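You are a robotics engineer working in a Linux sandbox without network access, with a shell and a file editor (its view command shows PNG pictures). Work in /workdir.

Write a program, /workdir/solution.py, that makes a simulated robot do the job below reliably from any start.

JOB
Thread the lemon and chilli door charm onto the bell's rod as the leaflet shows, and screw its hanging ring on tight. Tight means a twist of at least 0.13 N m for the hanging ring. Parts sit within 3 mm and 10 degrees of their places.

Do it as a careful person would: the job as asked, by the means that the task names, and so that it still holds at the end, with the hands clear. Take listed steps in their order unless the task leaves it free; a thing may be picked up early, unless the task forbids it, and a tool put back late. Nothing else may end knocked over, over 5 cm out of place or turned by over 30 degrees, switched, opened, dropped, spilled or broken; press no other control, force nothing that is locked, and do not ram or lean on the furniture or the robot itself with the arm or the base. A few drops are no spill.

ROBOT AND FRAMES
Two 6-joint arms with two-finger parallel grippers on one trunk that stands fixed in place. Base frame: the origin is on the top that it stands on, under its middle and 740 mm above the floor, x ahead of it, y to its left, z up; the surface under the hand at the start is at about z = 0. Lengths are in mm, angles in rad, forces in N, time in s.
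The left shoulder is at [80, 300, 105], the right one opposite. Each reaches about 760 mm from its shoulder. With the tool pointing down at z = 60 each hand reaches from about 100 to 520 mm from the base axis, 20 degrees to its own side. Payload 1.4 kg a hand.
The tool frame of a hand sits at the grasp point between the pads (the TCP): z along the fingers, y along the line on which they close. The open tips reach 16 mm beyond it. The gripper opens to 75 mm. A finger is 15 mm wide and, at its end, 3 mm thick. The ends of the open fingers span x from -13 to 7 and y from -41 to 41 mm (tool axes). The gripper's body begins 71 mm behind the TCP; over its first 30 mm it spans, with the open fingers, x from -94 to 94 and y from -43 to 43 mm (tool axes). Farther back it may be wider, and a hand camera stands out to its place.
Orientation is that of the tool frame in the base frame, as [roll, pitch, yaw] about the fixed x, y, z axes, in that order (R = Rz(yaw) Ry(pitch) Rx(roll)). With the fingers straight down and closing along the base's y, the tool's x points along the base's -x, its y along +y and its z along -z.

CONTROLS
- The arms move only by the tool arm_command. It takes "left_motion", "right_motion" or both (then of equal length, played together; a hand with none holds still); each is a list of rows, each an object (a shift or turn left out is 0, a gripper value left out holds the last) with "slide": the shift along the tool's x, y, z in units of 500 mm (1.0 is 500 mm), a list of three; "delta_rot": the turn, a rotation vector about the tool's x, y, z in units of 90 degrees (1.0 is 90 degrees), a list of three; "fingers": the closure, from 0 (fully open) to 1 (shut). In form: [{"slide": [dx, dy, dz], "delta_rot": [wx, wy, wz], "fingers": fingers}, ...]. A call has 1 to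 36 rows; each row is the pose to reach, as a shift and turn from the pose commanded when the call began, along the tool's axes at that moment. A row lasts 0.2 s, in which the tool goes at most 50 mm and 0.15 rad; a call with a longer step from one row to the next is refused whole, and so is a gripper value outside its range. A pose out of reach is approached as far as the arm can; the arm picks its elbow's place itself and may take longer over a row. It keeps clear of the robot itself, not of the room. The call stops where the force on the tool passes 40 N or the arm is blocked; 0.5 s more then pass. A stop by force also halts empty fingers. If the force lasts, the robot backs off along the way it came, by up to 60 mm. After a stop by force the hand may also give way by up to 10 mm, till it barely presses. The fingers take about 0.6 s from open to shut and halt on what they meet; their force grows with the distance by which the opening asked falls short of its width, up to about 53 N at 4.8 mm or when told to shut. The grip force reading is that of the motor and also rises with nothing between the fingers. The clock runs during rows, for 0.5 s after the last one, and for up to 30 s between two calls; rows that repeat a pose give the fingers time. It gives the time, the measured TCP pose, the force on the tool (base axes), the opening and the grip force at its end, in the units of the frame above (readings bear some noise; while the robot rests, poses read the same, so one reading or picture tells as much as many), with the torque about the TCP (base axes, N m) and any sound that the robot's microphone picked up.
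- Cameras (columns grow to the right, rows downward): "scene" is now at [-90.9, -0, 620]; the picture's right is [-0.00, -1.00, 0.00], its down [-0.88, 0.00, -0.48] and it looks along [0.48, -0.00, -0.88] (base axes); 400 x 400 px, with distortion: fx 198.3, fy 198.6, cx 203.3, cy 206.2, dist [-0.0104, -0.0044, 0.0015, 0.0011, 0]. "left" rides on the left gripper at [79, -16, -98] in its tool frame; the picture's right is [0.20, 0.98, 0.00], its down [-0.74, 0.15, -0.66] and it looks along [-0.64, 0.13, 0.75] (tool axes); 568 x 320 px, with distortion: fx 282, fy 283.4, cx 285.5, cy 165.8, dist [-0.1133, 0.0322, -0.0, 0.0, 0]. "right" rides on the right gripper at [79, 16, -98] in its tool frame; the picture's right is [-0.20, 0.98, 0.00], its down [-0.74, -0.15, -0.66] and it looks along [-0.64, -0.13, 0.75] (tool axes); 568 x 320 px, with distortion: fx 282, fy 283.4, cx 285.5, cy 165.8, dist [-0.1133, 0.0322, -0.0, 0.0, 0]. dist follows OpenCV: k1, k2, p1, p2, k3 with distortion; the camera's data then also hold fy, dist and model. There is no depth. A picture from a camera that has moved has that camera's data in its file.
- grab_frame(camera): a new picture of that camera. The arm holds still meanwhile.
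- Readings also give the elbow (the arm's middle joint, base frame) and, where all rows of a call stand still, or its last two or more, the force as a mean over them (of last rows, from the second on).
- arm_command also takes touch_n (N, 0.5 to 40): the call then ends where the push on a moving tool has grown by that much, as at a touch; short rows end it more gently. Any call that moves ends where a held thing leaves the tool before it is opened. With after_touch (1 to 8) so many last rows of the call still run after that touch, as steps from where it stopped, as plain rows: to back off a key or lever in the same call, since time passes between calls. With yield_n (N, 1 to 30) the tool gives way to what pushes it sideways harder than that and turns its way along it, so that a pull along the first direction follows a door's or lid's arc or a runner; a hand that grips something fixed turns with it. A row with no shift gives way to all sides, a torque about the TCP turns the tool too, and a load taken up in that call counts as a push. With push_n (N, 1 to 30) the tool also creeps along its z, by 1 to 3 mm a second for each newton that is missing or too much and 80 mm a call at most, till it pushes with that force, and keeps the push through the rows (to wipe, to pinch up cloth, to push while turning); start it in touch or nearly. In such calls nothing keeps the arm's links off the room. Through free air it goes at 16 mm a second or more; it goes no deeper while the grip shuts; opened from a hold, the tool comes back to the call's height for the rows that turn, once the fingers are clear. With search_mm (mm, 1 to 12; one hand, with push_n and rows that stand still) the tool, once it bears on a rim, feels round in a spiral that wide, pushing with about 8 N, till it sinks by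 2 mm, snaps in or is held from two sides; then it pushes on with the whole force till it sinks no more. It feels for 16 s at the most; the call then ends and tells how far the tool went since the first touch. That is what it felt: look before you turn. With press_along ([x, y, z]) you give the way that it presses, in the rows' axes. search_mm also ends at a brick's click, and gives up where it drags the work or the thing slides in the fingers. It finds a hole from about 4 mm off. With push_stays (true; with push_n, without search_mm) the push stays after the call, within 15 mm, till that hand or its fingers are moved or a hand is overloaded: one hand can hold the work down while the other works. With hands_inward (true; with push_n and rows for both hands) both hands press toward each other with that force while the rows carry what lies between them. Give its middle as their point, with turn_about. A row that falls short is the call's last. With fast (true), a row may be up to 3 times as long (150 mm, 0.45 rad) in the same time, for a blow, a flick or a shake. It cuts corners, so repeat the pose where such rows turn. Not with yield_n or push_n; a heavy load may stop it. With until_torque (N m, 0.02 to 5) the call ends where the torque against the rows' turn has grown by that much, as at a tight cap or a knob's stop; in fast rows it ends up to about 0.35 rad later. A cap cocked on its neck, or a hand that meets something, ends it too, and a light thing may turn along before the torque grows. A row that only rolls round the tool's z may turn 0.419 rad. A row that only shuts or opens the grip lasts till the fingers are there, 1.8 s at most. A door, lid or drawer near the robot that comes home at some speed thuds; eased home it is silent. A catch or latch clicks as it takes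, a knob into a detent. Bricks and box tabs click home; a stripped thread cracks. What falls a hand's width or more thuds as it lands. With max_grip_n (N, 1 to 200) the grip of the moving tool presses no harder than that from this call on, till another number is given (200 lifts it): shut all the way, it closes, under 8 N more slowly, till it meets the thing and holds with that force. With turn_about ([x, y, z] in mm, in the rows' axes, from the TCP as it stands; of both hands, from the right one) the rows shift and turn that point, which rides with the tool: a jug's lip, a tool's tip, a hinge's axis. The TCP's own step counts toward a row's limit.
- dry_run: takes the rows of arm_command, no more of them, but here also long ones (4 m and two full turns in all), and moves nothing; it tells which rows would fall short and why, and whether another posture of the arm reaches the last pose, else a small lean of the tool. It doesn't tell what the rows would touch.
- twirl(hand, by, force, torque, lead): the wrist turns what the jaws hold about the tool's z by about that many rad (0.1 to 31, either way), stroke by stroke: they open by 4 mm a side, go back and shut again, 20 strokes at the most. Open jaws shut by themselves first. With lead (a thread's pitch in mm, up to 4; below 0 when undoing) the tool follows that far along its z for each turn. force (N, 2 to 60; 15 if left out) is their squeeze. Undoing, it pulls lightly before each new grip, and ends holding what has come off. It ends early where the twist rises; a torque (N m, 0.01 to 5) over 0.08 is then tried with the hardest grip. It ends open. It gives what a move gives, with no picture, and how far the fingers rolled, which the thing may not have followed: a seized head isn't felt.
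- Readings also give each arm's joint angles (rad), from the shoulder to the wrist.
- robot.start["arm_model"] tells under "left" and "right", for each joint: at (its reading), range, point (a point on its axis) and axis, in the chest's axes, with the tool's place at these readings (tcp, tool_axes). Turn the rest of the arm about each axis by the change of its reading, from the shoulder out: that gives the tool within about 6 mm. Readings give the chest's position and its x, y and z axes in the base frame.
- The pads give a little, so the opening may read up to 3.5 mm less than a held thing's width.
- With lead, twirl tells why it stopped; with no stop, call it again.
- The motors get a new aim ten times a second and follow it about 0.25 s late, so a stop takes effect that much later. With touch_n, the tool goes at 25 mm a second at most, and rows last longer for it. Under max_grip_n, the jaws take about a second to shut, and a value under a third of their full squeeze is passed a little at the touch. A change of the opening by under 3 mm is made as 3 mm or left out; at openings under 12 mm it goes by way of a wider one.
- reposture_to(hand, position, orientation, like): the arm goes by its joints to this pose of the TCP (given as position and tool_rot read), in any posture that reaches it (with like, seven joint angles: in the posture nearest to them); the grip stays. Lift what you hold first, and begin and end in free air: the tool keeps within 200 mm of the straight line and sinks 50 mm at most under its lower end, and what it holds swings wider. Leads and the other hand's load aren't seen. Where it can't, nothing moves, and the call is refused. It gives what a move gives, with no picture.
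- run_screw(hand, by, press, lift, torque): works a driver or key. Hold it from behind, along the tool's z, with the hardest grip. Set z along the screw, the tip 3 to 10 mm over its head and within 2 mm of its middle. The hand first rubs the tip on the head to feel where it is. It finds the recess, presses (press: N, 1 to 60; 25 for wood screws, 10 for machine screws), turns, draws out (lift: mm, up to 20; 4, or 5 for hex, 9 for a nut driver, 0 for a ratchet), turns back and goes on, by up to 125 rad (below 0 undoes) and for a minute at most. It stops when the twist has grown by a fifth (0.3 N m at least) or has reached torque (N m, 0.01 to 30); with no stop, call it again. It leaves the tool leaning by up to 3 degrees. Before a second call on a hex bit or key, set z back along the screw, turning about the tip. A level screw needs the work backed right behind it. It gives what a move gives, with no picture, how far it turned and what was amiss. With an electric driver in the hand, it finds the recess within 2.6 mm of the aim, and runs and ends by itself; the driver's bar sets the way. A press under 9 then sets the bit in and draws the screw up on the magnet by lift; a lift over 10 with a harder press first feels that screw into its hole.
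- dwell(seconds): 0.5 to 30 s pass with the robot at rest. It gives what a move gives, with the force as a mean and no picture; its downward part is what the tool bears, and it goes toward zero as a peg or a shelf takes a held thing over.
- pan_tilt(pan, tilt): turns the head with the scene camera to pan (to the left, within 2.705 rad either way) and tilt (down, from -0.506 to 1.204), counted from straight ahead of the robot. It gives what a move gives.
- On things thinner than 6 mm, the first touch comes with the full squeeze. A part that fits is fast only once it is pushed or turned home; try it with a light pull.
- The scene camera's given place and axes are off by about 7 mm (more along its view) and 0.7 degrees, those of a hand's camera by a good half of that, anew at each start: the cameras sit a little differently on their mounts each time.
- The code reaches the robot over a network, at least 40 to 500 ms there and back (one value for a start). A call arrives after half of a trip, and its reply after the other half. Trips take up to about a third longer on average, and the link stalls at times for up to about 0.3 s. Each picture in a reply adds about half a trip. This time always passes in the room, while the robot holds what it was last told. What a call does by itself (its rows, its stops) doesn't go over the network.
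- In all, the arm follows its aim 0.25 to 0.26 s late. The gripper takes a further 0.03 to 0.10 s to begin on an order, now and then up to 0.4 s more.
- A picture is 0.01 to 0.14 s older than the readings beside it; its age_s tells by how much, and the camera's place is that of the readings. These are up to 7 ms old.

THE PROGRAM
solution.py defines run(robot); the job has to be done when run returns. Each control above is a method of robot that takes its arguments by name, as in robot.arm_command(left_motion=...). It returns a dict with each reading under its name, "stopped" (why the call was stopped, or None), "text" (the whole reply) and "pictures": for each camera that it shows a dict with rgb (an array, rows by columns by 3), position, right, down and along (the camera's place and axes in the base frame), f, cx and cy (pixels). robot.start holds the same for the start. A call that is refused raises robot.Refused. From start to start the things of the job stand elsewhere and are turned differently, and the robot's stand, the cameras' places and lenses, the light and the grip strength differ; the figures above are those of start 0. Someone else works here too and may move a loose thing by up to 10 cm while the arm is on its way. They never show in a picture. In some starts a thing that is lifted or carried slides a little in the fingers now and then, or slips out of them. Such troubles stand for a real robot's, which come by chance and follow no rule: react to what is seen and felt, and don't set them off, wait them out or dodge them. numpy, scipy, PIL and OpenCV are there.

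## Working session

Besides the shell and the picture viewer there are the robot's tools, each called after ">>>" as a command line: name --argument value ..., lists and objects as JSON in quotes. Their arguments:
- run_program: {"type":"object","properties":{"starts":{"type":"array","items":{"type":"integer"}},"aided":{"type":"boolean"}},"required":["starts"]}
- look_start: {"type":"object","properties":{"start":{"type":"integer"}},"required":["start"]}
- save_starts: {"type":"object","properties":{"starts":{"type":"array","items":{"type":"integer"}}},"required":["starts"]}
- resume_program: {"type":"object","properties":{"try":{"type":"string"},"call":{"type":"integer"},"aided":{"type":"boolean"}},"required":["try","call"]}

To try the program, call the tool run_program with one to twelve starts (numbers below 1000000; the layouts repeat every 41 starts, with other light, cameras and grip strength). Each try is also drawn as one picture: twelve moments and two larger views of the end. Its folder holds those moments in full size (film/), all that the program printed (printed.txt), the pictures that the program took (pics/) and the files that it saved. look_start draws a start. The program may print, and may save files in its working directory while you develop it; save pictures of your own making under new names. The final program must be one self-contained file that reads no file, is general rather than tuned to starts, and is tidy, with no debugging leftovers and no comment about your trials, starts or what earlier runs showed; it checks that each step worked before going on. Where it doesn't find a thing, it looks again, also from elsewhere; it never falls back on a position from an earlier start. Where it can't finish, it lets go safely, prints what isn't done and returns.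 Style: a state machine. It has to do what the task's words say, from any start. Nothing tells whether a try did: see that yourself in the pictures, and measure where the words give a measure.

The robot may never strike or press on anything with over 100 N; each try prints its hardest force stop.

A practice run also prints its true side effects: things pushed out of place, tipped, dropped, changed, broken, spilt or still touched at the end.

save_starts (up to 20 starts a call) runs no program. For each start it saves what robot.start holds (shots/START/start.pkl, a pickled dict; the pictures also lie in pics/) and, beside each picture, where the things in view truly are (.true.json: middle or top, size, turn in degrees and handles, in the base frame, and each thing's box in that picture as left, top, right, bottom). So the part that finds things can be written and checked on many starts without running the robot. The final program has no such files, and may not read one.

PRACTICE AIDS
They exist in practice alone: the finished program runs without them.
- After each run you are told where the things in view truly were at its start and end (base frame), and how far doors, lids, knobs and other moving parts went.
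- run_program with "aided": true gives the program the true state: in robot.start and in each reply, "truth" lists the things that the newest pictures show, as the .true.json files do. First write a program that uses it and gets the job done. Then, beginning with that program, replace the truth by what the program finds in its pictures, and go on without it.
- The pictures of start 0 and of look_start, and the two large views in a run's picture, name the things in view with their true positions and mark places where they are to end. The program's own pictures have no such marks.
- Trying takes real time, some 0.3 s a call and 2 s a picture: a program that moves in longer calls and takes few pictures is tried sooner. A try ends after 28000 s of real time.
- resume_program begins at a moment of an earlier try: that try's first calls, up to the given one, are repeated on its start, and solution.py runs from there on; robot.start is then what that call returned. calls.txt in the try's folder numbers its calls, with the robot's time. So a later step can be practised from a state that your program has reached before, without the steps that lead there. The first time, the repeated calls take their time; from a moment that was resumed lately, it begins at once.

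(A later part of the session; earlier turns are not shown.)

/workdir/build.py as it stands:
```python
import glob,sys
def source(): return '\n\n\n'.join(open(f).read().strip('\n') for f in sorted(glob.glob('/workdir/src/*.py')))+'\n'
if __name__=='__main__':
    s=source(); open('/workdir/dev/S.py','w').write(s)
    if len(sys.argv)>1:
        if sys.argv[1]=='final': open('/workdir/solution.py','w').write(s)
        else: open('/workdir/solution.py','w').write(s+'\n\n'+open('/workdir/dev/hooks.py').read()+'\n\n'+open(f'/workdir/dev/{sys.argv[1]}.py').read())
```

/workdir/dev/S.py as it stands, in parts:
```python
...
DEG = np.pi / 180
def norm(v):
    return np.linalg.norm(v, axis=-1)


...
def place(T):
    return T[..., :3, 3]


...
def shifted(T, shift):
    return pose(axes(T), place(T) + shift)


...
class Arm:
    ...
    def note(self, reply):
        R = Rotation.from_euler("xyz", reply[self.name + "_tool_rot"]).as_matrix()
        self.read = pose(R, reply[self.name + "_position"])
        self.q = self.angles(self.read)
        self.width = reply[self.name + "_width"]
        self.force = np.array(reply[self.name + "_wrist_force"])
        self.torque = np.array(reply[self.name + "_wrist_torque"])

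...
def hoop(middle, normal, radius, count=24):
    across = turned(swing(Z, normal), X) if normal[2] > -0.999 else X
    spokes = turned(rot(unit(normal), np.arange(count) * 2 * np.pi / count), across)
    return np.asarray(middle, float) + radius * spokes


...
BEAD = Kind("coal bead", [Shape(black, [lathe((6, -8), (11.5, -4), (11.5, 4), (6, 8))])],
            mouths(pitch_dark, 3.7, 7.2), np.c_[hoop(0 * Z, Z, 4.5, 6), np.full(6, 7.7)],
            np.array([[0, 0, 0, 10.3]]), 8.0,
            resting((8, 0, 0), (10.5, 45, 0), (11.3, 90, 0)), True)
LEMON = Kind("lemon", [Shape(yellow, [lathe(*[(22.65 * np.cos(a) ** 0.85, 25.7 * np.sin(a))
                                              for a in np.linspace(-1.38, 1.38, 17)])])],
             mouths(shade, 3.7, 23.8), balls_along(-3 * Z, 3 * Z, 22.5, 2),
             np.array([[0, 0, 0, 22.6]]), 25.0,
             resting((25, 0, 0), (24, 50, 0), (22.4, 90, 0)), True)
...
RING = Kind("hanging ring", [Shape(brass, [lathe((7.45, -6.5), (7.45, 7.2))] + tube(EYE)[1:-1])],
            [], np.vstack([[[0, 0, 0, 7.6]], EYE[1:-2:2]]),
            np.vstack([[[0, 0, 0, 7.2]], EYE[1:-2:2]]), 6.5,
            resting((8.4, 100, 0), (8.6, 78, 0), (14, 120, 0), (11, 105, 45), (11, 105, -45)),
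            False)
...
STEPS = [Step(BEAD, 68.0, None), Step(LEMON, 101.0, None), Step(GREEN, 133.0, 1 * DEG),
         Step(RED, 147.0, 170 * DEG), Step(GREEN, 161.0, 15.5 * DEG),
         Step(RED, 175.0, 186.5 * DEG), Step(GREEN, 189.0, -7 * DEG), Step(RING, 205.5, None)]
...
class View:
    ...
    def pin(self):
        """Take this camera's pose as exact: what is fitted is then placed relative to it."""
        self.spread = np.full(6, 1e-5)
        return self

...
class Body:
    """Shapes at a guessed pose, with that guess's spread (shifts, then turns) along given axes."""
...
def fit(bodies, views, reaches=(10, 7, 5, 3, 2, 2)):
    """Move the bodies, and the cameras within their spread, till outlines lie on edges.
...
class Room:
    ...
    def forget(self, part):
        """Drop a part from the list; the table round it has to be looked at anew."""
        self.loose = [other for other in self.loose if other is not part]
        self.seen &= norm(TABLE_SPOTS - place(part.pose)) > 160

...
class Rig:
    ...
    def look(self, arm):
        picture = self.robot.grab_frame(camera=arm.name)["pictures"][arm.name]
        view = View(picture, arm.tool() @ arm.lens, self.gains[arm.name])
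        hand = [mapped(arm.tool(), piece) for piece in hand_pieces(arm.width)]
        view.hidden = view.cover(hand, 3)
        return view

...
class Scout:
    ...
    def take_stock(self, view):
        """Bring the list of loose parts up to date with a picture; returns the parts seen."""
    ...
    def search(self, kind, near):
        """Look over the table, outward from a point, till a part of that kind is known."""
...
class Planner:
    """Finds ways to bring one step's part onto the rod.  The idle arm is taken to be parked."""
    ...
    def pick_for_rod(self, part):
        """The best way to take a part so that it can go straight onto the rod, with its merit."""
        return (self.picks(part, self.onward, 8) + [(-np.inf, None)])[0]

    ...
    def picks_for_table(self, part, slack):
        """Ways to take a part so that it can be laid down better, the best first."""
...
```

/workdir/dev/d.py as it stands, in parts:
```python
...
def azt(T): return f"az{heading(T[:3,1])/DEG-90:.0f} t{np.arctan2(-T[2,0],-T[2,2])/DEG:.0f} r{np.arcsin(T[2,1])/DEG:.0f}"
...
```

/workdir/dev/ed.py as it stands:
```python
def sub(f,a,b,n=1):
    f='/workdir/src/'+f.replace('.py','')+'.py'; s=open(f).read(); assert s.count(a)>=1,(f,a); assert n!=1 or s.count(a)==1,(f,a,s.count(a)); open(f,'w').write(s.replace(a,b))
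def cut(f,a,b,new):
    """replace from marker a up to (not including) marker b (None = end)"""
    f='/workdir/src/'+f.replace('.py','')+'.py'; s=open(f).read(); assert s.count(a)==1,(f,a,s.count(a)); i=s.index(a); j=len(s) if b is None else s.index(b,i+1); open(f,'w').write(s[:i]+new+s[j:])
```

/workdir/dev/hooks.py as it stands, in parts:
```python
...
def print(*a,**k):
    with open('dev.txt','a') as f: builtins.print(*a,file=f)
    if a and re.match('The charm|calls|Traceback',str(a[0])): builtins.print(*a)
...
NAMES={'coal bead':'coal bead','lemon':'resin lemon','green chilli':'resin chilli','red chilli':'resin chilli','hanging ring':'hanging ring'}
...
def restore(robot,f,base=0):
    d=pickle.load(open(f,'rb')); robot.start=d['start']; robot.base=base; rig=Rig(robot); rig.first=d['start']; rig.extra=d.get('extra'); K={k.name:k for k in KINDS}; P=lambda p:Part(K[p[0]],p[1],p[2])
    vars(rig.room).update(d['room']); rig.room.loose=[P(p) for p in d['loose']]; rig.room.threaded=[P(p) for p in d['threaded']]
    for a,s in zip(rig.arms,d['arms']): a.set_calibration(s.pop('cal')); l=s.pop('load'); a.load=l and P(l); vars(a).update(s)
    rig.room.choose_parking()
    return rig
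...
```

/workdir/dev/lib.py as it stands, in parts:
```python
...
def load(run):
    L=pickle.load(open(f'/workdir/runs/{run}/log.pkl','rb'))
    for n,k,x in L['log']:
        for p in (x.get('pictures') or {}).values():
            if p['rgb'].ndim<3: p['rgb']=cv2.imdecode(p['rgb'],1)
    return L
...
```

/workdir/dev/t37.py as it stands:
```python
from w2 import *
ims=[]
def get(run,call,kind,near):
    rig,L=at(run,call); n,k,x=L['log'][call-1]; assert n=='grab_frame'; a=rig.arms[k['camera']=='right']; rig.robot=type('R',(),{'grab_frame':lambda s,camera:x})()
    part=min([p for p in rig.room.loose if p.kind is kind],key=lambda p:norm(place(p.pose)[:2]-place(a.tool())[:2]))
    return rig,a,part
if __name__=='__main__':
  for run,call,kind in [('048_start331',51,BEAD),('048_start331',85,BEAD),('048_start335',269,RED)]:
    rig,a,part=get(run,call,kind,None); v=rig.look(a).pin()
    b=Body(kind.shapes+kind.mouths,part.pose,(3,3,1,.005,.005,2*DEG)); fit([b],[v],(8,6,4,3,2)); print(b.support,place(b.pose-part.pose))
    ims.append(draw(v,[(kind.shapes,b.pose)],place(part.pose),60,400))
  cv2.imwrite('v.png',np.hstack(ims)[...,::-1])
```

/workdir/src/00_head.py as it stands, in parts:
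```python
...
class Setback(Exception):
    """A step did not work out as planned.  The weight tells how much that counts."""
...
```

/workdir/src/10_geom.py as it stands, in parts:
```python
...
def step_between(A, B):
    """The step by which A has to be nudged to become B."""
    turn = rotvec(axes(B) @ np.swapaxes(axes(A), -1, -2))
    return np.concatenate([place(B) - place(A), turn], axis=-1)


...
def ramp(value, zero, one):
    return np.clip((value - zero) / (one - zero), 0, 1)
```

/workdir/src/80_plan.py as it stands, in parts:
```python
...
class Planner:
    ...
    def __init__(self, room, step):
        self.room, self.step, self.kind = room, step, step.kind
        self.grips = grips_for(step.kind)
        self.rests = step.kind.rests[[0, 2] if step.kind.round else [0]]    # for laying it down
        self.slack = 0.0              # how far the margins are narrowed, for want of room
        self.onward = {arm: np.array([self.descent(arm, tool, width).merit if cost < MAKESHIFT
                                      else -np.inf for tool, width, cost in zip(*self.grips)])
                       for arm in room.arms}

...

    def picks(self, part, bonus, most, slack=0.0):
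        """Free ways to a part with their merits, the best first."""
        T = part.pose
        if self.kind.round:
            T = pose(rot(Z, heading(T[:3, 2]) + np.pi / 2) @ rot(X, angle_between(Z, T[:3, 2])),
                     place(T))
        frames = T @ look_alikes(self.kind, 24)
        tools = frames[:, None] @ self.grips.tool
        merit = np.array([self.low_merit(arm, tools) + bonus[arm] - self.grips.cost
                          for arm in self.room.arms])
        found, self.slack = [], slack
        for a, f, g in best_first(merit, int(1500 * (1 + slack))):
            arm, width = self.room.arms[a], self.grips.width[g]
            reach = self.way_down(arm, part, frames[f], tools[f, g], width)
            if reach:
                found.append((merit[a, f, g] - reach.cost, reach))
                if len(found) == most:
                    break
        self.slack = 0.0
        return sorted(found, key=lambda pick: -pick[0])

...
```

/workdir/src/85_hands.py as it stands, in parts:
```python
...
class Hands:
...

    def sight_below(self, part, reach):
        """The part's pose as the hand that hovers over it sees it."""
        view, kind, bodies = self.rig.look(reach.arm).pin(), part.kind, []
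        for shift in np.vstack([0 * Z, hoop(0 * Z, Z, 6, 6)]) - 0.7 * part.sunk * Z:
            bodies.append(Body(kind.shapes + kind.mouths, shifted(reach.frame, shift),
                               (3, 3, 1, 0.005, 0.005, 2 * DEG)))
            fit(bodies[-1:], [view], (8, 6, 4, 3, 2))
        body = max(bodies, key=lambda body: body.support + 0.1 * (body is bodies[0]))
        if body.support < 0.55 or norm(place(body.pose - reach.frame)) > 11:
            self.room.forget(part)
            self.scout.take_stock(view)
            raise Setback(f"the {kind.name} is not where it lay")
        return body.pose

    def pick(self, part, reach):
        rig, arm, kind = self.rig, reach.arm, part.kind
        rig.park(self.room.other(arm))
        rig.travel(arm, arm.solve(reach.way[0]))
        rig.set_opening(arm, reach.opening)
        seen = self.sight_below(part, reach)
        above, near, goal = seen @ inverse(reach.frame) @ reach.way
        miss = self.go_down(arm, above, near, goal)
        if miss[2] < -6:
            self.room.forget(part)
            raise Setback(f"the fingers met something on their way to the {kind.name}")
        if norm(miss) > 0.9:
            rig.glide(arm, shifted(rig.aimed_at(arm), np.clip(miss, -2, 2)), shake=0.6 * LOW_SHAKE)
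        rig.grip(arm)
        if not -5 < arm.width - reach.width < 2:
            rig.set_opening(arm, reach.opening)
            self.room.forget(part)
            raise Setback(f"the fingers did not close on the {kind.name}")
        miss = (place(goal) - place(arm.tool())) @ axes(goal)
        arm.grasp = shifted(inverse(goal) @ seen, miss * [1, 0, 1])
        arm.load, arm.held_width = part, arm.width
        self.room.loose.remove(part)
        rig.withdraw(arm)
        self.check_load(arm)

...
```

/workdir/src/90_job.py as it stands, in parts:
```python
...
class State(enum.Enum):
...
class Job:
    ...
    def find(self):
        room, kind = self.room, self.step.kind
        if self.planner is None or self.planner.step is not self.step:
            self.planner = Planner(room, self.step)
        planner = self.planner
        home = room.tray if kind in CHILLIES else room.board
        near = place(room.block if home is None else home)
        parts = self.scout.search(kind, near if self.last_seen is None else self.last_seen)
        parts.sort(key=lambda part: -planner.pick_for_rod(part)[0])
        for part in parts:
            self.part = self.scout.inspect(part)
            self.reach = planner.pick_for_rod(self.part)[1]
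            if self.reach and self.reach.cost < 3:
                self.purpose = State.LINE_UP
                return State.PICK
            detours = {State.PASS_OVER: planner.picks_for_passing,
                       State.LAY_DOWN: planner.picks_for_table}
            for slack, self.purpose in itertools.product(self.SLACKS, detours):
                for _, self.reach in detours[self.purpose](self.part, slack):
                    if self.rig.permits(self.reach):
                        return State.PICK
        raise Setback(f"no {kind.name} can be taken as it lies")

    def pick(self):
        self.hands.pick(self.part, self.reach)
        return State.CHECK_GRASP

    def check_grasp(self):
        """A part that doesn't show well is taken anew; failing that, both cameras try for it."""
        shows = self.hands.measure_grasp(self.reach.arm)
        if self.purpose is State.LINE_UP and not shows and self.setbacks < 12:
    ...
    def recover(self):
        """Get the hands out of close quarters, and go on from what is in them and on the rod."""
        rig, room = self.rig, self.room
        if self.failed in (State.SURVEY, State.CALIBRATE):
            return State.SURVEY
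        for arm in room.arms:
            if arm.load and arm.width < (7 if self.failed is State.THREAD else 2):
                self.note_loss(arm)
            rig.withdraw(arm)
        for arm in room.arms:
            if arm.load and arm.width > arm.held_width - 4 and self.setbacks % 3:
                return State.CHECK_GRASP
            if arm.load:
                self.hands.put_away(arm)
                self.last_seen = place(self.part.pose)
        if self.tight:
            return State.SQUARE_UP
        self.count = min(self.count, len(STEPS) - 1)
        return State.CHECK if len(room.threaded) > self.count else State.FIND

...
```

```bash
cd /workdir/dev && cat > t38.py <<'E'
from t37 import *
import re,multiprocessing as mp
K={'coal ':BEAD,'lemon':LEMON,'green':GREEN,'red c':RED,'hangi':RING}
def one(run):
    lines=open(f'/workdir/runs/{run}/dev.txt').read().split('\n'); L=load(run); out=[]
    for a,b in zip(lines,lines[1:]):
        m=re.match(r'\s*\d+ #(\d+) find \[.*?\] (.....) \[(.*?)\] err \[(.*?)\]',a)
        if not m: continue
        N=int(m[1]); kind=K[m[2]]; M=re.search(r'#(\d+)',b)
        if not M: continue
        calls=[i+1 for i in range(N,int(M[1])) if L['log'][i][0]=='grab_frame']
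        if not calls: continue
        rig=restore(run,N); x=[x for n,k,x in L['log'][:calls[0]] if n=='arm_command'][-1]
        for ar in rig.arms: ar.note(x)
        n,k,x=L['log'][calls[0]-1]; ar=rig.arms[k['camera']=='right']; rig.robot=type('R',(),{'grab_frame':lambda s,camera:x})()
        c=np.array(m[3].split(),float); part=min([p for p in rig.room.loose if p.kind is kind],key=lambda p:norm(place(p.pose)-c))
        true0=c-np.array(m[4].split(),float)
        ts=[t for t in x.get('truth',[]) if t['name']==NAMES[kind.name]]; moved=min([norm(np.array(t['centre'])-true0) for t in ts]+[999])
        view=rig.look(ar).pin(); res=[]
        for shift in np.vstack([0*Z,hoop(0*Z,Z,6,6),hoop(0*Z,Z,12,10)]):
            body=Body(kind.shapes+kind.mouths,shifted(part.pose,shift),(3,3,1,.005,.005,2*DEG)); fit([body],[view],(8,6,4,3,2))
            res.append((body.support,body.closeness,*place(body.pose-part.pose)))
        out.append((run,calls[0],kind.name,moved,'FAILED' in b,np.array(res)))
    return out
if __name__=='__main__':
    runs=[r.split('/')[-1] for p in('041','042','048') for r in sorted(glob.glob(f'/workdir/runs/{p}_*'))]
    with mp.Pool(6) as P: R=sum(P.map(one,runs),[])
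    pickle.dump(R,open('t38.pkl','wb')); print(len(R))
E
nproc; time python t38.py
```

```text
2
466
real	1m14.476s
user	2m19.199s
sys	0m4.967s
```

```bash
cd /workdir/dev && cat > t39.py <<'E'
import pickle,numpy as np
np.set_printoptions(precision=2,suppress=True,linewidth=170)
R=pickle.load(open('t38.pkl','rb')); n=0
for run,call,k,moved,failed,r in R:
    away=np.linalg.norm(r[:,2:],axis=1)
    o=np.argmax(r[:7,0]+.1*(np.arange(7)==0)); ok0=r[o,0]>=.55 and away[o]<=11
    m=r[:,0]-away/60+.05*(np.arange(len(r))==0); j=np.argmax(m); ok1=r[j,0]-away[j]/60>.42 and away[j]<17
    if ok0!=ok1 or moved>4 or (ok0 and np.linalg.norm(r[o,2:]-r[j,2:])>1) or not ok0: print(run,call,k,'moved',round(moved),'F' if failed else '',ok0,r[o],ok1,r[j])
A=np.array([[r[0,0],np.linalg.norm(r[0,2:])] for *_,r in R]); print(np.percentile(A,[1,5,25,50,75,95],axis=0))
E
python t39.py
```

```text
041_start263 159 red chilli moved 59 F False [0. 0. 0. 0. 0.] False [0. 0. 0. 0. 0.]
041_start265 148 green chilli moved 1  True [ 0.79  0.54 -1.97  2.66 -0.29] True [ 0.87  0.61 -2.62 -1.13 -1.84]
041_start272 47 coal bead moved 75 F False [0. 0. 0. 0. 0.] False [0. 0. 0. 0. 0.]
041_start272 198 green chilli moved 1  True [ 0.78  0.55 -0.12  2.85 -0.91] True [ 0.82  0.54 -0.27  1.54 -1.41]
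041_start273 153 red chilli moved 31 F False [ 0.23  0.14 -2.62 -1.34  0.01] False [ 0.23  0.14 -2.62 -1.34  0.01]
042_start320 212 green chilli moved 1  True [ 0.76  0.55  2.37 -2.5  -0.19] True [ 0.8   0.54 -2.13 -0.11  0.17]
042_start320 302 green chilli moved 1  True [ 0.82  0.52 -1.36  2.8  -0.76] True [ 0.86  0.62 -1.4   0.48 -1.86]
042_start321 115 green chilli moved 31 F False [ 0.32  0.24 -2.69 -1.92  0.13] False [ 0.32  0.24 -2.69 -1.92  0.13]
042_start326 163 red chilli moved 43 F False [0. 0. 0. 0. 0.] False [0. 0. 0. 0. 0.]
048_start331 51 coal bead moved 0 F False [ 0.2   0.11 -5.7   2.68  0.26] False [  0.58   0.38 -15.39   3.45   1.18]
048_start331 69 coal bead moved 1 F False [ 0.21  0.14 -4.5   4.38  0.36] False [  0.58   0.39 -14.56   5.52   1.07]
048_start331 85 coal bead moved 0 F False [  0.4    0.27 -11.06   5.61   1.19] False [  0.44   0.26 -13.05   5.99   0.87]
048_start331 100 coal bead moved 1 F False [ 0.1   0.06  1.7  -0.66 -0.34] False [  0.63   0.39 -15.77   6.08   1.4 ]
048_start331 115 coal bead moved 0 F False [ 0.11  0.06  2.92  2.6  -0.37] False [  0.5    0.28 -12.56   5.97   0.6 ]
048_start331 130 coal bead moved 1 F False [ 0.23  0.14 -5.73  3.85  0.32] False [  0.57   0.33 -15.32   5.05   1.2 ]
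048_start331 145 coal bead moved 1 F False [ 0.2   0.12 -5.46  4.2   0.39] False [  0.61   0.4  -14.72   7.08   1.14]
048_start331 160 coal bead moved 0 F False [ 0.21  0.13 -5.72  3.93  0.66] False [  0.6    0.34 -15.75   4.52   1.36]
048_start331 176 coal bead moved 1  False [ 0.23  0.14 -4.61  4.4   0.41] False [  0.59   0.37 -14.31   6.47   1.04]
048_start335 269 red chilli moved 67 F False [0. 0. 0. 0. 0.] False [0. 0. 0. 0. 0.]
048_start335 278 red chilli moved 1 F False [ 0.54  0.42  0.28  0.98 -0.06] True [ 0.54  0.42  0.28  0.98 -0.06]
048_start340 351 hanging ring moved 0  False [ 0.29  0.18 -0.48 -1.12  0.09] False [ 0.29  0.18 -0.48 -1.12  0.09]
048_start341 171 green chilli moved 30 F False [ 0.3   0.21  4.18 -0.97  0.14] False [ 0.3   0.21  4.18 -0.97  0.14]
048_start343 394 hanging ring moved 1 F True [0.68 0.41 0.1  3.93 0.74] True [0.71 0.44 0.74 1.81 1.46]
[[0.08 0.27]
 [0.59 0.55]
 [0.79 1.1 ]
 [0.85 1.7 ]
 [0.88 2.54]
 [0.95 4.08]]
```

```bash
cd /workdir/dev && cat ed.py && cat > e1.py <<'E'
from ed import *
cut('85_hands.py','    def sight_below(','    def pick(','''    def sight_below(self, part, reach):
        """The part's pose as the hand that hovers over it sees it."""
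        def merit(body):
            return body.support - norm(place(body.pose - reach.frame)) / 50

        view, kind, bodies = self.rig.look(reach.arm).pin(), part.kind, []
        for shift in np.vstack([0 * Z, hoop(0 * Z, Z, 6, 6)]) - 0.7 * part.sunk * Z:
            bodies.append(Body(kind.shapes + kind.mouths, shifted(reach.frame, shift),
                               (3, 3, 1, 0.005, 0.005, 2 * DEG)))
            fit(bodies[-1:], [view], (8, 6, 4, 3, 2))
        body = max(bodies, key=merit)
        if merit(body) < 0.43 or norm(place(body.pose - reach.frame)) > 11:
            self.room.forget(part)
            self.scout.take_stock(view)
            raise Setback(f"the {kind.name} is not where it lay")
        return body.pose

''')
sub('80_plan.py','''        self.onward = {arm:''','''        self.failures = []            # the reaches on which a part could not be picked up
        self.onward = {arm:''')
sub('80_plan.py','''    def picks(self, part, bonus, most, slack=0.0):
        """Free ways to a part with their merits, the best first."""
''','''    def failures_at(self, part):
        return [reach for reach in self.failures if norm(place(reach.frame - part.pose)) < 15]

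    def picks(self, part, bonus, most, slack=0.0):
        """Free ways to a part with their merits, the best first; ways like failed ones lose."""
''')
sub('80_plan.py','''        found, self.slack = [], slack
''','''        for reach in self.failures_at(part):
            turn = norm(step_between(reach.way[-1], tools)[..., 3:])
            merit[self.room.arms.index(reach.arm)] -= 1 + 2 * ramp(turn, 0.8, 0)
        found, self.slack = [], slack
''')
sub('90_job.py','''            if self.reach and self.reach.cost < 3:
''','''            # After two failures the straight way and the detours take turns.
            if self.reach and self.reach.cost < 3 and len(planner.failures_at(self.part)) % 4 < 2:
''')
sub('90_job.py','''            return State.SURVEY
        for arm in room.arms:
''','''            return State.SURVEY
        if self.failed is State.PICK:
            self.planner.failures.append(self.reach)
        for arm in room.arms:
''')
E
python e1.py; cd ..; python build.py; cat src/10_geom.py src/20_arm.py; sed -n 60,110p runs/048_start331/dev.txt | cut -c1-180
```

```text
def sub(f,a,b,n=1):
    f='/workdir/src/'+f.replace('.py','')+'.py'; s=open(f).read(); assert s.count(a)>=1,(f,a); assert n!=1 or s.count(a)==1,(f,a,s.count(a)); open(f,'w').write(s.replace(a,b))
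def cut(f,a,b,new):
    """replace from marker a up to (not including) marker b (None = end)"""
    f='/workdir/src/'+f.replace('.py','')+'.py'; s=open(f).read(); assert s.count(a)==1,(f,a,s.count(a)); i=s.index(a); j=len(s) if b is None else s.index(b,i+1); open(f,'w').write(s[:i]+new+s[j:])
# ------------------------------------------------------------------------------ geometry

X, Y, Z = np.eye(3)
DEG = np.pi / 180


def norm(v):
    return np.linalg.norm(v, axis=-1)


def dot(a, b):
    return np.sum(a * b, axis=-1)


def unit(v):
    return v / np.maximum(norm(v), 1e-12)[..., None]


def wrap(angle):
    return (angle + np.pi) % (2 * np.pi) - np.pi


def rot(axis, angle=1.0):
    """Rotation matrices for the rotation vectors axis * angle."""
    v = np.asarray(axis, float) * np.asarray(angle, float)[..., None]
    return Rotation.from_rotvec(v.reshape(-1, 3)).as_matrix().reshape(v.shape + (3,))


def rotvec(R):
    return Rotation.from_matrix(R.reshape(-1, 3, 3)).as_rotvec().reshape(R.shape[:-1])


def turned(R, v):
    return (R @ np.asarray(v, float)[..., None])[..., 0]


def angle_about(axis, a, b):
    """The turn about the axis that takes direction a toward direction b."""
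    return np.arctan2(dot(axis, np.cross(a, b)), dot(a, b) - dot(a, axis) * dot(b, axis))


def angle_between(a, b):
    return np.arctan2(norm(np.cross(a, b)), dot(a, b))


def swing(a, b):
    """The least rotation that takes direction a to direction b."""
    return rot(unit(np.cross(a, b)), angle_between(a, b))


def heading(v):
    return np.arctan2(v[..., 1], v[..., 0])


def pose(R=np.eye(3), p=(0, 0, 0)):
    R, p = np.asarray(R, float), np.asarray(p, float)
    T = np.zeros(np.broadcast_shapes(R.shape[:-2], p.shape[:-1]) + (4, 4))
    T[..., :3, :3], T[..., :3, 3], T[..., 3, 3] = R, p, 1
    return T


def pose_from_axes(axes, p):
    u, _, v = np.linalg.svd(np.array(axes, float).T)
    return pose(u @ v, p)


def axes(T):
    return T[..., :3, :3]


def place(T):
    return T[..., :3, 3]


def inverse(T):
    back = np.swapaxes(axes(T), -1, -2)
    return pose(back, -turned(back, place(T)))


def mapped(T, points):
    """Points (n, 3) or one point, given in the frame T, in T's parent frame."""
    points = np.asarray(points, float)
    if points.ndim == 1:
        return turned(axes(T), points) + place(T)
    return points @ np.swapaxes(axes(T), -1, -2) + place(T)[..., None, :]


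def shifted(T, shift):
    return pose(axes(T), place(T) + shift)


def nudged(T, step):
    """T shifted by step[:3] and turned about its own origin by step[3:]."""
    return pose(rot(step[..., 3:]) @ axes(T), place(T) + step[..., :3])


def step_between(A, B):
    """The step by which A has to be nudged to become B."""
    turn = rotvec(axes(B) @ np.swapaxes(axes(A), -1, -2))
    return np.concatenate([place(B) - place(A), turn], axis=-1)


def about(point, R):
    """The motion that turns by R about a point."""
    return pose(R, point - turned(R, point))


def tool_axes(azimuth, tilt):
    """Fingers down, then tilted toward the azimuth; they close along a level line."""
    return rot(Z, azimuth) @ rot(-Y, tilt) @ np.diag([-1.0, 1.0, -1.0])


def grid(*ranges):
    """All combinations of the ranges' values, as one flat array for each range."""
    return [values.ravel() for values in np.meshgrid(*ranges, indexing="ij")]


def ramp(value, zero, one):
    return np.clip((value - zero) / (one - zero), 0, 1)
# ------------------------------------------------------------------------------ arm model

JOINTS = [0, 1, 3, 4, 5, 6]          # the third of the seven joint readings is a dummy
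FULL_OPENING = 75.0
FOOT_HALF, FOOT_TOP = np.array([38.0, 102.0]), 8.0     # of the plate on which an arm stands
COLUMN_RADIUS, COLUMN_TOP = 36.0, 67.0                 # of the column on that plate


class Arm:
    """Kinematics of one arm, as the motors read it and as it truly stands.

    Joint angles q are always the motors' readings.  The calibration holds the joints' zero
    errors (6), the camera's mounting error (6) and the tool's error in the home posture (3).
    """

    HOME = np.array([0.007, 0.45, 1.3, 1.41, 1.566, 0.005])
    SPREAD = np.r_[np.array([0.6, 0.4, 0.4, 3.0, 1.5, 3.5]) * DEG,
                   [3.5] * 3, [0.4 * DEG] * 3, [1.5] * 3]
    SAG_PER_NM = np.array([0, 0.025, 0.015, 0.2, 0.1, 0.2]) * DEG
    PLAY = np.array([0, 0.05, 0.1, 0.2, 0.17, 0.1]) * DEG
    STIFFNESS = np.array([80.0, 80, 80, 10, 10, 10])             # N m for a rad of lag
    LINK_KG = np.array([0, 1.3, 1.0, 0.45, 0.4, 0.6])

    def __init__(self, name, start):
        self.name, self.side = name, 1 if name == "left" else -1
        model, chest = start["arm_model"][name], np.array(start["chest position"])
        self.zero = np.array(model["at"])[JOINTS]
        self.limits = np.array(model["range"])[JOINTS]
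        self.point = np.array(model["point"])[JOINTS] + chest
        self.axis = unit(np.array(model["axis"])[JOINTS])
        self.flange = pose_from_axes(model["tool_axes"], model["tcp"] + chest)
        p = self.point
        stretched = self.zero[2] - angle_about(self.axis[1], p[2] - p[1], p[3] - p[2])
        self.limits[2, 0] = stretched + 0.15           # keeps off the elbow's singularity
        self.limits[4] += [0.2, -0.2]                  # and off the wrist's
        self.wrist = p[4] + self.axis[4] * dot(p[5] - p[4], self.axis[4])
        self.mass_at = np.array([p[0], (p[1] + p[2]) / 2, (p[2] + p[3]) / 2, (p[3] + p[4]) / 2,
                                 p[5], mapped(self.flange, [-35, 0, -90])])
        self.note(start)
        self.mount = inverse(self.read) @ camera_pose(start["pictures"][name])
        self.aim = self.read                           # the pose last commanded
        self.set_calibration(np.zeros(15))
        self.foot = pose(p=p[0] * [1, 1, 0])
        self.parked = self.q                           # where it waits while the other arm works
        self.load = None                               # the part in the fingers
        self.grasp = None                              # its pose in the tool frame
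        self.held_width = None                         # the opening as it read when it was gripped
        self.way_out = []                              # poses that lead out of close quarters

    def note(self, reply):
        R = Rotation.from_euler("xyz", reply[self.name + "_tool_rot"]).as_matrix()
        self.read = pose(R, reply[self.name + "_position"])
        self.q = self.angles(self.read)
        self.width = reply[self.name + "_width"]
        self.force = np.array(reply[self.name + "_wrist_force"])
        self.torque = np.array(reply[self.name + "_wrist_torque"])

    def links(self, q):
        """The motion of each link from the model's posture to q."""
        motions = about(self.point, rot(self.axis, q - self.zero))
        for j in range(1, 6):
            motions[..., j, :, :] = motions[..., j - 1, :, :] @ motions[..., j, :, :]
        return motions

    def reading(self, q):
        return self.links(q)[..., 5, :, :] @ self.flange

    def angles(self, T):
        """The joint angles for a read pose; out of reach, the elbow's is beyond its limit."""
        p, a, n = self.point, self.axis, self.axis[1]
        G = T @ inverse(self.flange)
        wrist = mapped(G, self.wrist) - p[0]
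        d1 = angle_about(a[0], self.wrist - p[0], wrist)
        R, wrist = rot(a[0], -d1) @ axes(G), p[0] + turned(rot(a[0], -d1), wrist)
        last = turned(R, a[5])
        pitch = angle_about(n, np.cross(n, a[5]), np.cross(n, last))
        d5 = angle_about(a[4], a[5], turned(rot(n, -pitch), last))
        d6 = angle_about(a[5], n, turned(rot(a[4], -d5) @ rot(n, -pitch) @ R, n))
        span = wrist + turned(rot(n, pitch), p[3] - self.wrist) - p[1]
        upper, fore = p[2] - p[1], p[3] - p[2]
        cos = (dot(span, span) - upper @ upper - fore @ fore) / (2 * norm(upper) * norm(fore))
        d3 = np.arccos(np.clip(cos, -1, 1)) - angle_about(n, upper, fore)
        d2 = angle_about(n, upper + turned(rot(n, d3), fore), span)
        return wrap(self.zero + np.stack([d1, d2, d3, pitch - d2 - d3, d5, d6], axis=-1))

    def leeway(self, q):
        """The least angle between a joint and its limit, as it reads and as it truly stands.

        The wrist also keeps off the first axis.
        """
        limbs = np.diff([*self.point[:4], self.wrist], axis=0)
        pitch = np.cumsum((q - self.zero)[..., :4] * [0, 1, 1, 1], axis=-1)
        outward = np.cos(pitch) @ limbs[:, 0] + np.sin(pitch) @ limbs[:, 2]
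        low, high = self.limits.T - [np.minimum(self.offset, 0), np.maximum(self.offset, 0)]
        return np.minimum(np.minimum(q - low, high - q).min(axis=-1), (outward - 25) / 150)

    def sag(self, q):
        """How far the joints give under the arm's own weight, unseen by the motors."""
        links = self.links(q)
        R, t = axes(links), place(links)
        weight = -9.81e-3 * self.LINK_KG[:, None] * Z
        beyond = np.triu(np.ones((6, 6)))
        moment = beyond @ np.cross(turned(R, self.mass_at) + t, weight)
        moment -= np.cross(turned(R, self.point) + t, beyond @ weight)
        torque = dot(turned(R, self.axis), moment)
        return self.SAG_PER_NM * torque + self.PLAY * np.tanh(torque / 0.15)

    def set_calibration(self, values):
        self.calibration, self.offset = values, values[:6]
        drift = place(self.reading(self.HOME + self.offset) - self.reading(self.HOME))
        self.base = pose(p=values[12:] - drift)
        self.lens = self.mount @ pose(rot(values[9:12]), values[6:9])

    def true_links(self, q):
        return self.base @ self.links(q + self.offset + self.sag(q))

    def tool(self, q=None):
        """The true pose of the tool."""
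        return self.true_links(self.q if q is None else q)[..., 5, :, :] @ self.flange

    def solve(self, T):
        """The readings at which the tool truly stands at T."""
        q = self.angles(inverse(self.base) @ T) - self.offset
        return q - self.sag(q)

    def pushing(self, q, point, force):
        """The command under which the soft arm, held at q, exerts a force at a point."""
        links = self.true_links(q)
        lever = point - turned(axes(links), self.point) - place(links)
        torque = dot(turned(axes(links), self.axis), np.cross(lever, force[..., None, :])) / 1000
        return q + torque / self.STIFFNESS


def camera_pose(picture):
    return pose_from_axes([picture[k] for k in ("right", "down", "along")], picture["position"])
  792 #224 find [15s cpu 4] lemon [157. 155.  36.] err [-1.2  1.8  0.5] tilt 0/0 0.90 left az-108 t30 r0 w45+16
  811 #231 pick [19s cpu 0] 
  811 #232 check_grasp [0s cpu 0] w 42.9 lemon [162. 179.  95.] err [-1.1  1.4  0.1] tilt 1/1
   sight 0.89 0.95 [72. 52.] [71. 70.] miss [-0.8  2.8 10.9] lean [ 0.3 -0.2] tip [243.6 -51.7 208.5]
   sight 0.88 0.97 [70. 52.] [75. 71.] miss [0.3 0.  5.7] lean [ 0.3 -0.2] tip [243.9 -51.4 208.4]
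  830 #242 line_up [19s cpu 1] az-60 t29 r-0 depth 105
  843 #246 thread [13s cpu 0] 
  852 #249 check [9s cpu 0] lemon [243. -52. 101.] err [-1.1 -0.4  0.2] tilt 0/0 0.75 z 101.2 yaw 0.1 rod [245.0, -52.0, 114.0] y-45.0 t0
  875 #256 find [24s cpu 3] green [ 304. -272.    8.] err [-2.1 -2.5  0.5] tilt 0/0 yaw 3 0.90 left az-49 t40 r-0 w17+16
  882 #257 pick FAILED 
PICK: no free way for the left arm
  882 #257 recover [0s cpu 0] 
  901 #261 find [20s cpu 1] green [ 302. -273.    8.] err [-4.1 -2.5  0.5] tilt 0/0 yaw 4 0.85 left az-48 t40 r-0 w17+16
  905 #262 pick FAILED 
PICK: no free way for the left arm
  905 #262 recover [0s cpu 0] 
  929 #267 find [24s cpu 2] green [ 303. -272.    8.] err [-3.  -1.5  0.5] tilt 0/0 yaw 4 0.90 left az-48 t40 r-0 w17+16
  936 #268 pick FAILED 
PICK: no free way for the left arm
  936 #268 recover [0s cpu 0] 
  959 #272 find [22s cpu 3] green [ 304. -272.    8.] err [-2.1 -2.4  0.5] tilt 0/0 yaw 3 0.93 left az-49 t40 r0 w17+16
  966 #273 pick FAILED 
PICK: no free way for the left arm
  966 #273 recover [0s cpu 0] 
  993 #278 find [27s cpu 6] green [ 303. -272.    8.] err [-2.7 -2.   0.5] tilt 0/0 yaw 4 0.91 left az-48 t40 r-0 w17+16
 1000 #279 pick FAILED 
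PICK: no free way for the left arm
 1000 #279 recover [0s cpu 0] 
 1022 #283 find [22s cpu 3] green [ 304. -273.    8.] err [-2.1 -2.9  0.5] tilt 0/0 yaw 3 0.92 left az-49 t40 r-0 w17+16
 1030 #284 pick FAILED 
PICK: no free way for the left arm
 1030 #284 recover [0s cpu 0] 
 1050 #288 find [20s cpu 1] green [ 302. -272.    8.] err [-3.6 -2.   0.5] tilt 0/0 yaw 4 0.87 left az-48 t40 r0 w17+16
 1053 #289 pick FAILED 
PICK: no free way for the left arm
 1053 #289 recover [0s cpu 0] 
 1074 #293 find [21s cpu 3] green [ 302. -273.    8.] err [-3.8 -2.7  0.5] tilt 0/0 yaw 3 0.91 left az-49 t40 r0 w17+16
 1078 #294 pick FAILED 
PICK: no free way for the left arm
 1078 #294 recover [0s cpu 0] 
 1099 #298 find [20s cpu 2] green [ 302. -273.    8.] err [-4.2 -2.5  0.5] tilt 0/0 yaw 3 0.91 left az-49 t40 r-0 w17+16
 1103 #299 pick FAILED 
PICK: no free way for the left arm
 1103 #299 recover [0s cpu 0] 
 1122 #303 find [20s cpu 1] green [ 302. -273.    8.] err [-4.3 -2.7  0.5] tilt 0/0 yaw 3 0.83 left az-49 t40 r-0 w17+16
 1126 #304 pick FAILED 
PICK: no free way for the left arm
 1126 #304 recover [0s cpu 0] 
 1146 #308 find [20s cpu 4] green [ 303. -273.    8.] err [-3.5 -2.8  0.5] tilt 0/0 yaw 3 0.90 left az-49 t40 r0 w17+16
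 1152 #309 pick FAILED 
PICK: no free way for the left arm
```

```bash
cd /workdir/dev && cat > e1.py <<'E'
from ed import *
sub('90_job.py','''        if self.failed is State.PICK:
            self.planner.failures.append(self.reach)
''','')
sub('90_job.py','''        self.hands.pick(self.part, self.reach)
''','''        try:
            self.hands.pick(self.part, self.reach)
        except Setback:
            self.planner.failures.append(self.reach)
            raise
''')
E
python e1.py; cd ..; python build.py;  sed -n 40,60p runs/048_start331/dev.txt | cut -c1-180; cat src/70_survey.py
```

```text
  561 #154 find [14s cpu 3] coal  [ 31. 125.  18.] err [-0.7 -0.2 -0.3] tilt 0/0 0.89 right az177 t35 r0 w23+16
  586 #160 pick FAILED 
PICK: the coal bead is not where it lay
  586 #160 recover [0s cpu 0] 
  608 #165 find FAILED 
FIND: the coal bead could not be measured
  608 #165 recover [0s cpu 0] 
  624 #170 find [17s cpu 3] coal  [ 31. 126.  18.] err [-1.2  0.5 -0.3] tilt 0/0 0.91 right az168 t35 r-0 w23+16
  662 #180 pick [38s cpu 1] 
  662 #181 check_grasp [0s cpu 0] w 20.5 coal  [ 57. 123.  79.] err [-3.7  2.3  5.7] tilt 8/1
  662 #181 line_up [0s cpu 0] 
  682 #187 lay_down [20s cpu 1] 
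  696 #192 find [14s cpu 2] coal  [ 98. -83.  10.] err [-2.   0.8  2.3] tilt 0/0 0.95 left az-118 t35 r-0 w23+16
  735 #202 pick [39s cpu 2] 
  735 #203 check_grasp [0s cpu 0] w 22.0 coal  [112. -52.  70.] err [-1.   2.3  2.7] tilt 2/1
   sight 0.98 0.95 [32. 25.] [79. 71.] miss [-0.4 -1.9 11.3] lean [-0.   0.5] tip [243.5 -51.5 208.4]
   sight 0.98 0.95 [32. 25.] [84. 72.] miss [ 0.1 -0.7  7.2] lean [0.1 0.4] tip [244.1 -51.  208.5]
  755 #213 line_up [20s cpu 1] az-60 t36 r-0 depth 100
  767 #217 thread [12s cpu 0] 
  777 #220 check [10s cpu 0] coal  [244. -52.  69.] err [-0.9  1.5  0.6] tilt 0/0 0.73 z 68.6 yaw 1.4 rod [245.0, -52.0, 114.0] y-45.0 t0
  792 #224 find [15s cpu 4] lemon [157. 155.  36.] err [-1.2  1.8  0.5] tilt 0/0 0.90 left az-108 t30 r0 w45+16
# ------------------------------------------------------------------------------ the big things

def locate(probes, guesses, spread, rng):
    """The pose near the guesses at which the probes score best, and that score.

    A probe is a view, an image made from it, points on the thing and a weight for each.
    """
    def scores(poses):
        return sum(view.pick(image, view.pixels(mapped(poses, points))) @ weights
                   for view, image, points, weights in probes)

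    score = np.concatenate([scores(part)
                            for part in np.array_split(guesses, len(guesses) // 1000 + 1)])
    for size in (1, 0.6, 0.35, 0.2):
        best = guesses[np.argsort(-score)[:12]]
        steps = rng.normal(0, size, (40, len(best), 6)) * spread
        guesses = np.concatenate([best, nudged(best, steps).reshape(-1, 4, 4)])
        score = scores(guesses)
    return guesses[np.argmax(score)], score.max()


def frame_points(half, z, count=9):
    """Points round a level rectangle."""
    corners = np.array([[1, 1], [-1, 1], [-1, -1], [1, -1]]) * half
    flat = np.linspace(corners, np.roll(corners, -1, axis=0), count, endpoint=False)
    return np.c_[flat.reshape(-1, 2), np.full(4 * count, z)]


def probe(view, image, points, weight, blur=1.0):
    smooth = cv2.GaussianBlur(image.astype(np.float32), (0, 0), blur)
    return view, smooth, points, np.full(len(points), weight / len(points))


def slab_probes(view, half, top, blur=1.0):
    like = wood(view.image)
    return [probe(view, like, frame_points(half - 5, top), 1, blur),
            probe(view, like, frame_points(half + 6, top), -0.5, blur),
            probe(view, like, frame_points(half + 6, 0), -0.5, blur)]


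def block_probes(view, blur=1.0):
    bell = np.vstack([hoop(32 * Z, Z, 12, 6), [[0, 0, 50]]])
    return slab_probes(view, BLOCK_HALF, BLOCK_TOP, blur) + [
        probe(view, brass(view.image), bell, 0.4)]


def tray_probes(view):
    _, blue, level = tints(view.image)
    dip = cv2.morphologyEx(level, cv2.MORPH_BLACKHAT, np.ones((5, 5)))
    step = cv2.morphologyEx(level, cv2.MORPH_GRADIENT, np.ones((3, 3)))
    rim = ramp(dip, 0.02, 0.2) + ramp(step, 0.05, 0.35)
    bluish = ramp(blue, -0.02, 0.08)
    inside, outside = frame_points(TRAY_HALF - 12, TRAY_FLOOR), frame_points(TRAY_HALF + 12, 0)
    return [probe(view, rim, frame_points(TRAY_HALF, 6, 12), 1, 0.7),
            probe(view, rim, outside, -0.5), probe(view, bluish, outside, -0.5),
            probe(view, bluish, inside, 0.5), probe(view, wood(view.image), inside, -2)]


def leaflet_probes(view, scale=0.3):
    """The scale is the picture's, in pixels per mm at the card."""
    ink = np.array([[".+#".index(cell) for cell in row] for row in LEAFLET_PRINT], float)
    down, across = grid(*[(np.arange(n) + 0.5) / n for n in ink.shape])
    card = np.c_[across - 0.5, 0 * down, 1 - down] * [LEAFLET_SIZE[0], 0, LEAFLET_SIZE[1]]
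    darkest = np.where(view.hidden, 0, view.image.min(axis=2))
    paper = cv2.morphologyEx(darkest, cv2.MORPH_CLOSE, np.ones((2 * int(28 * scale) + 1,) * 2))
    seen = np.where(view.hidden, 0, 1 - darkest / (paper + 0.02))
    seen = cv2.GaussianBlur(seen, (0, 0), 4.3 * scale)
    seen[[0, -1]] = seen[:, [0, -1]] = 0
    return [(view, seen, mapped(LEAFLET_CARD, card), (ink - ink.mean()).ravel() / ink.sum())]


def standing(xs, ys, yaws, frame=np.eye(4)):
    """Poses on the table for all combinations of places and turns in a frame."""
    x, y, yaw = grid(xs, ys, yaws)
    return frame @ pose(rot(Z, yaw), np.c_[x, y, 0 * x])


def find_furniture(view, room, rng):
    """Find block, leaflet, board and tray in the scene camera's picture."""
    def find(probes, guesses, least):
        T, score = locate(probes, guesses, np.array([8, 8, 0, 0, 0, 4 * DEG]), rng)
        return T if score > least else None

    def span(half, step):
        return np.arange(-half, half + 1, step)

    ahead = pose(rot(Z, -90 * DEG), [290, 0, 0])
    guesses = standing(span(350, 14), span(200, 14), span(40, 10) * DEG, ahead)
    block = find(block_probes(view), guesses, 0.7)
    if block is None:
        raise Setback("the threading block is not in sight")
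    options = [block @ pose(rot(Z, quarter * np.pi / 2)) for quarter in (-1, 0, 1)]
    guesses = [standing(span(220, 20), 300 + span(90, 15), span(12, 6) * DEG, T) for T in options]
    leaflet = find(leaflet_probes(view), np.concatenate(guesses), 0.06)
    if leaflet is None:
        raise Setback("the leaflet is not in sight")
    room.leaflet = leaflet
    room.block = room.rod = max(options, key=lambda T: T[:3, 1] @ leaflet[:3, 1])
    around = standing(span(340, 14), span(140, 14), span(24, 8) * DEG, room.block)
    around = around[norm(place(around) - place(room.block)) > 135]
    room.board = find(slab_probes(view, BOARD_HALF, BOARD_TOP), around, 0.35)
    room.tray = find(tray_probes(view), around, 0.4)


def refine_furniture(views, room, rng):
    """Fit board, tray and leaflet in pictures of the calibrated hand cameras."""
    def refined(shapes, T):
        if T is None:
            return None
        body = Body(shapes, T, (12, 12, 0.01, 1e-4, 1e-4, 4 * DEG))
        fit([body], views, (14, 10, 7, 5, 3, 2))
        return body.pose if body.support > 0.25 else T

    room.board, room.tray = refined(BOARD, room.board), refined(TRAY, room.tray)
    middle = mapped(room.leaflet @ LEAFLET_CARD, 80 * Z)
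    probes = [probe for view in views if view.shows(view.pixels(middle))
              for probe in leaflet_probes(view, view.scale(middle))]
    if probes:
        near = np.arange(-36, 37, 6)
        room.leaflet, _ = locate(probes, standing(near, near, near[::2] / 8 * DEG, room.leaflet),
                                 np.array([4, 4, 0, 0, 0, DEG]), rng)


# ------------------------------------------------------------------------------ calibration

# A fitted pose in the camera's frame; of the block from the posture q, or (q None) of the fingers.
Sighting = namedtuple("Sighting", "arm q view seen weight")


def sighting(arm, q, view, body, noise):
    covariance = np.linalg.inv(body.information + body.prior) + np.diag(np.repeat(noise, 3) ** 2)
    return Sighting(arm, q, view, inverse(view.pose) @ body.pose,
                    np.linalg.cholesky(np.linalg.inv(covariance)).T)


def sight_fingers(rig, arm):
    """Fit the open fingers in their own camera's picture; None if they don't stand out."""
    view = rig.look(arm).pin()
    view.pose = arm.lens
    view.hidden[:] = 0
    view.hidden[235:] = 1
    shapes = [Shape(black, finger_pieces(arm.width))]
    bodies = [Body(shapes, pose(p=shift), (5, 0.6 * DEG))
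              for shift in np.vstack([0 * Z, 4 * np.eye(3), -4 * np.eye(3)])]
    for body in bodies:
        fit([body], [view], (16, 12, 8, 5, 3, 2, 2))
    body = max(bodies, key=lambda body: body.support)
    return sighting(arm, None, view, body, (0.4, 0.3 * DEG)) if body.support > 0.7 else None


def sight_block(rig, arm):
    """Fit block and rod in a hand camera's picture; None if they are not where expected."""
    view, block = rig.look(arm).pin(), rig.room.block
    size = rig.rng.uniform(0, 1, (1500, 1))
    errors = about(place(view.pose), rot(rig.rng.normal(0, 5 * DEG, (1500, 3)) * size))
    guesses = shifted(errors @ block, rig.rng.normal(0, 8, (1500, 3)) * size)
    guess, _ = locate(block_probes(view, 2.5), guesses, np.repeat([5, 1.5 * DEG], 3), rig.rng)
    body = Body(BLOCK, guess, (15, 5 * DEG))
    fit([body], [view], (12, 9, 6, 4, 3))
    body.shapes = BLOCK + rod_shapes(75)
    fit([body], [view], (12, 8, 5, 3, 2, 2))
    if body.support < 0.6:
        return None
    return sighting(arm, arm.q, view, body, (0.5, 0.12 * DEG))


def calibrate(room, sightings):
    """Set the arms' calibrations and the block's pose so that they explain the sightings."""
    first = room.block

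    def misfits(x):
        block = nudged(first, np.array([x[0], x[1], 0, 0, 0, x[2] / 100]))
        room.block = room.rod = block
        out = []
        for arm, values in zip(room.arms, x[3:].reshape(2, -1)):
            arm.set_calibration(values * arm.SPREAD)
            own = [s for s in sightings if s.arm is arm and s.q is not None]
            if own:
                seen = arm.tool(np.array([s.q for s in own])) @ arm.lens @ [s.seen for s in own]
                out += list(turned(np.array([s.weight for s in own]), step_between(block, seen)))
            out += [s.weight @ step_between(np.eye(4), arm.lens @ s.seen)
                    for s in sightings if s.arm is arm and s.q is None]
        return np.array(out)

    def residuals(x):
        errors = misfits(x)
        soft = (1 + (norm(errors) / 5) ** 2) ** -0.25
        return np.r_[(errors * soft[:, None]).ravel(), x[:3] / 20, x[3:]]

    guess = np.concatenate([np.zeros(3)] + [arm.calibration / arm.SPREAD for arm in room.arms])
    return norm(misfits(least_squares(residuals, guess, method="lm", ftol=1e-4).x))


def block_viewpoint(rig, arm, earlier):
    """A posture that shows block and rod whole and differs most from the earlier postures."""
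    block = rig.room.block
    q = rig.viewpoints(arm, mapped(block, 70 * Z), (250, 360), (-15, 45), (-2, 16), 22, 3000)
    points = mapped(block, np.vstack([BLOCK[0].corners[:8], ROD_TOP * Z]))
    seen = mapped(inverse(arm.tool(q) @ arm.lens), points)
    across, down = np.abs(seen[..., 0] / seen[..., 2]), seen[..., 1] / seen[..., 2]
    whole = np.all((across < 0.85) & (np.abs(down) < 0.52), axis=1)
    whole &= np.all(down[:, :8] < 0, axis=1)
    q = q[whole]
    if not earlier:
        return rig.first_free(arm, q, -norm(q - np.median(q, axis=0)))
    return rig.first_free(arm, q, norm(q[:, None] - np.array(earlier)).min(axis=1))
```

```bash
cd /workdir/dev && cat > t40.py <<'E'
from w2 import *
import time
for tag,si in((45,0),(256,2)):
    rig=restore('048_start331',tag); room=rig.room; P=Planner(room,STEPS[si]); part=[p for p in room.loose if p.kind is STEPS[si].kind][-1]
    for i in range(6):
        t=time.time(); m,r=P.pick_for_rod(part); how='direct'
        if not(r and r.cost<3 and len(P.failures_at(part))%4<2): m,r=P.picks_for_table(part,0)[0]; how='detour'
        print(i,how,round(m,1),r.arm.name,azt(r.way[-1]),round(time.time()-t,1)); P.failures.append(r)
E
python t40.py
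```

```text
0 direct -3.2 right az-184 t35 r-0 0.4
1 direct -5.2 right az-229 t45 r-0 0.6
2 detour -2.8 left az-49 t-15 r0 4.1
3 detour -3.8 left az-4 t-5 r0 4.4
4 direct -7.2 right az-184 t35 r-0 0.5
5 direct -9.2 right az-229 t45 r-0 0.6
0 detour -1.9 right az-50 t3 r6 2.3
1 detour -3.5 right az-230 t2 r-6 2.4
2 detour -5.4 right az-50 t-7 r6 2.5
3 detour -7.0 right az-50 t28 r6 2.6
4 detour -8.2 right az-230 t-8 r-6 2.8
5 detour -10.3 right az-50 t-17 r6 2.7
```

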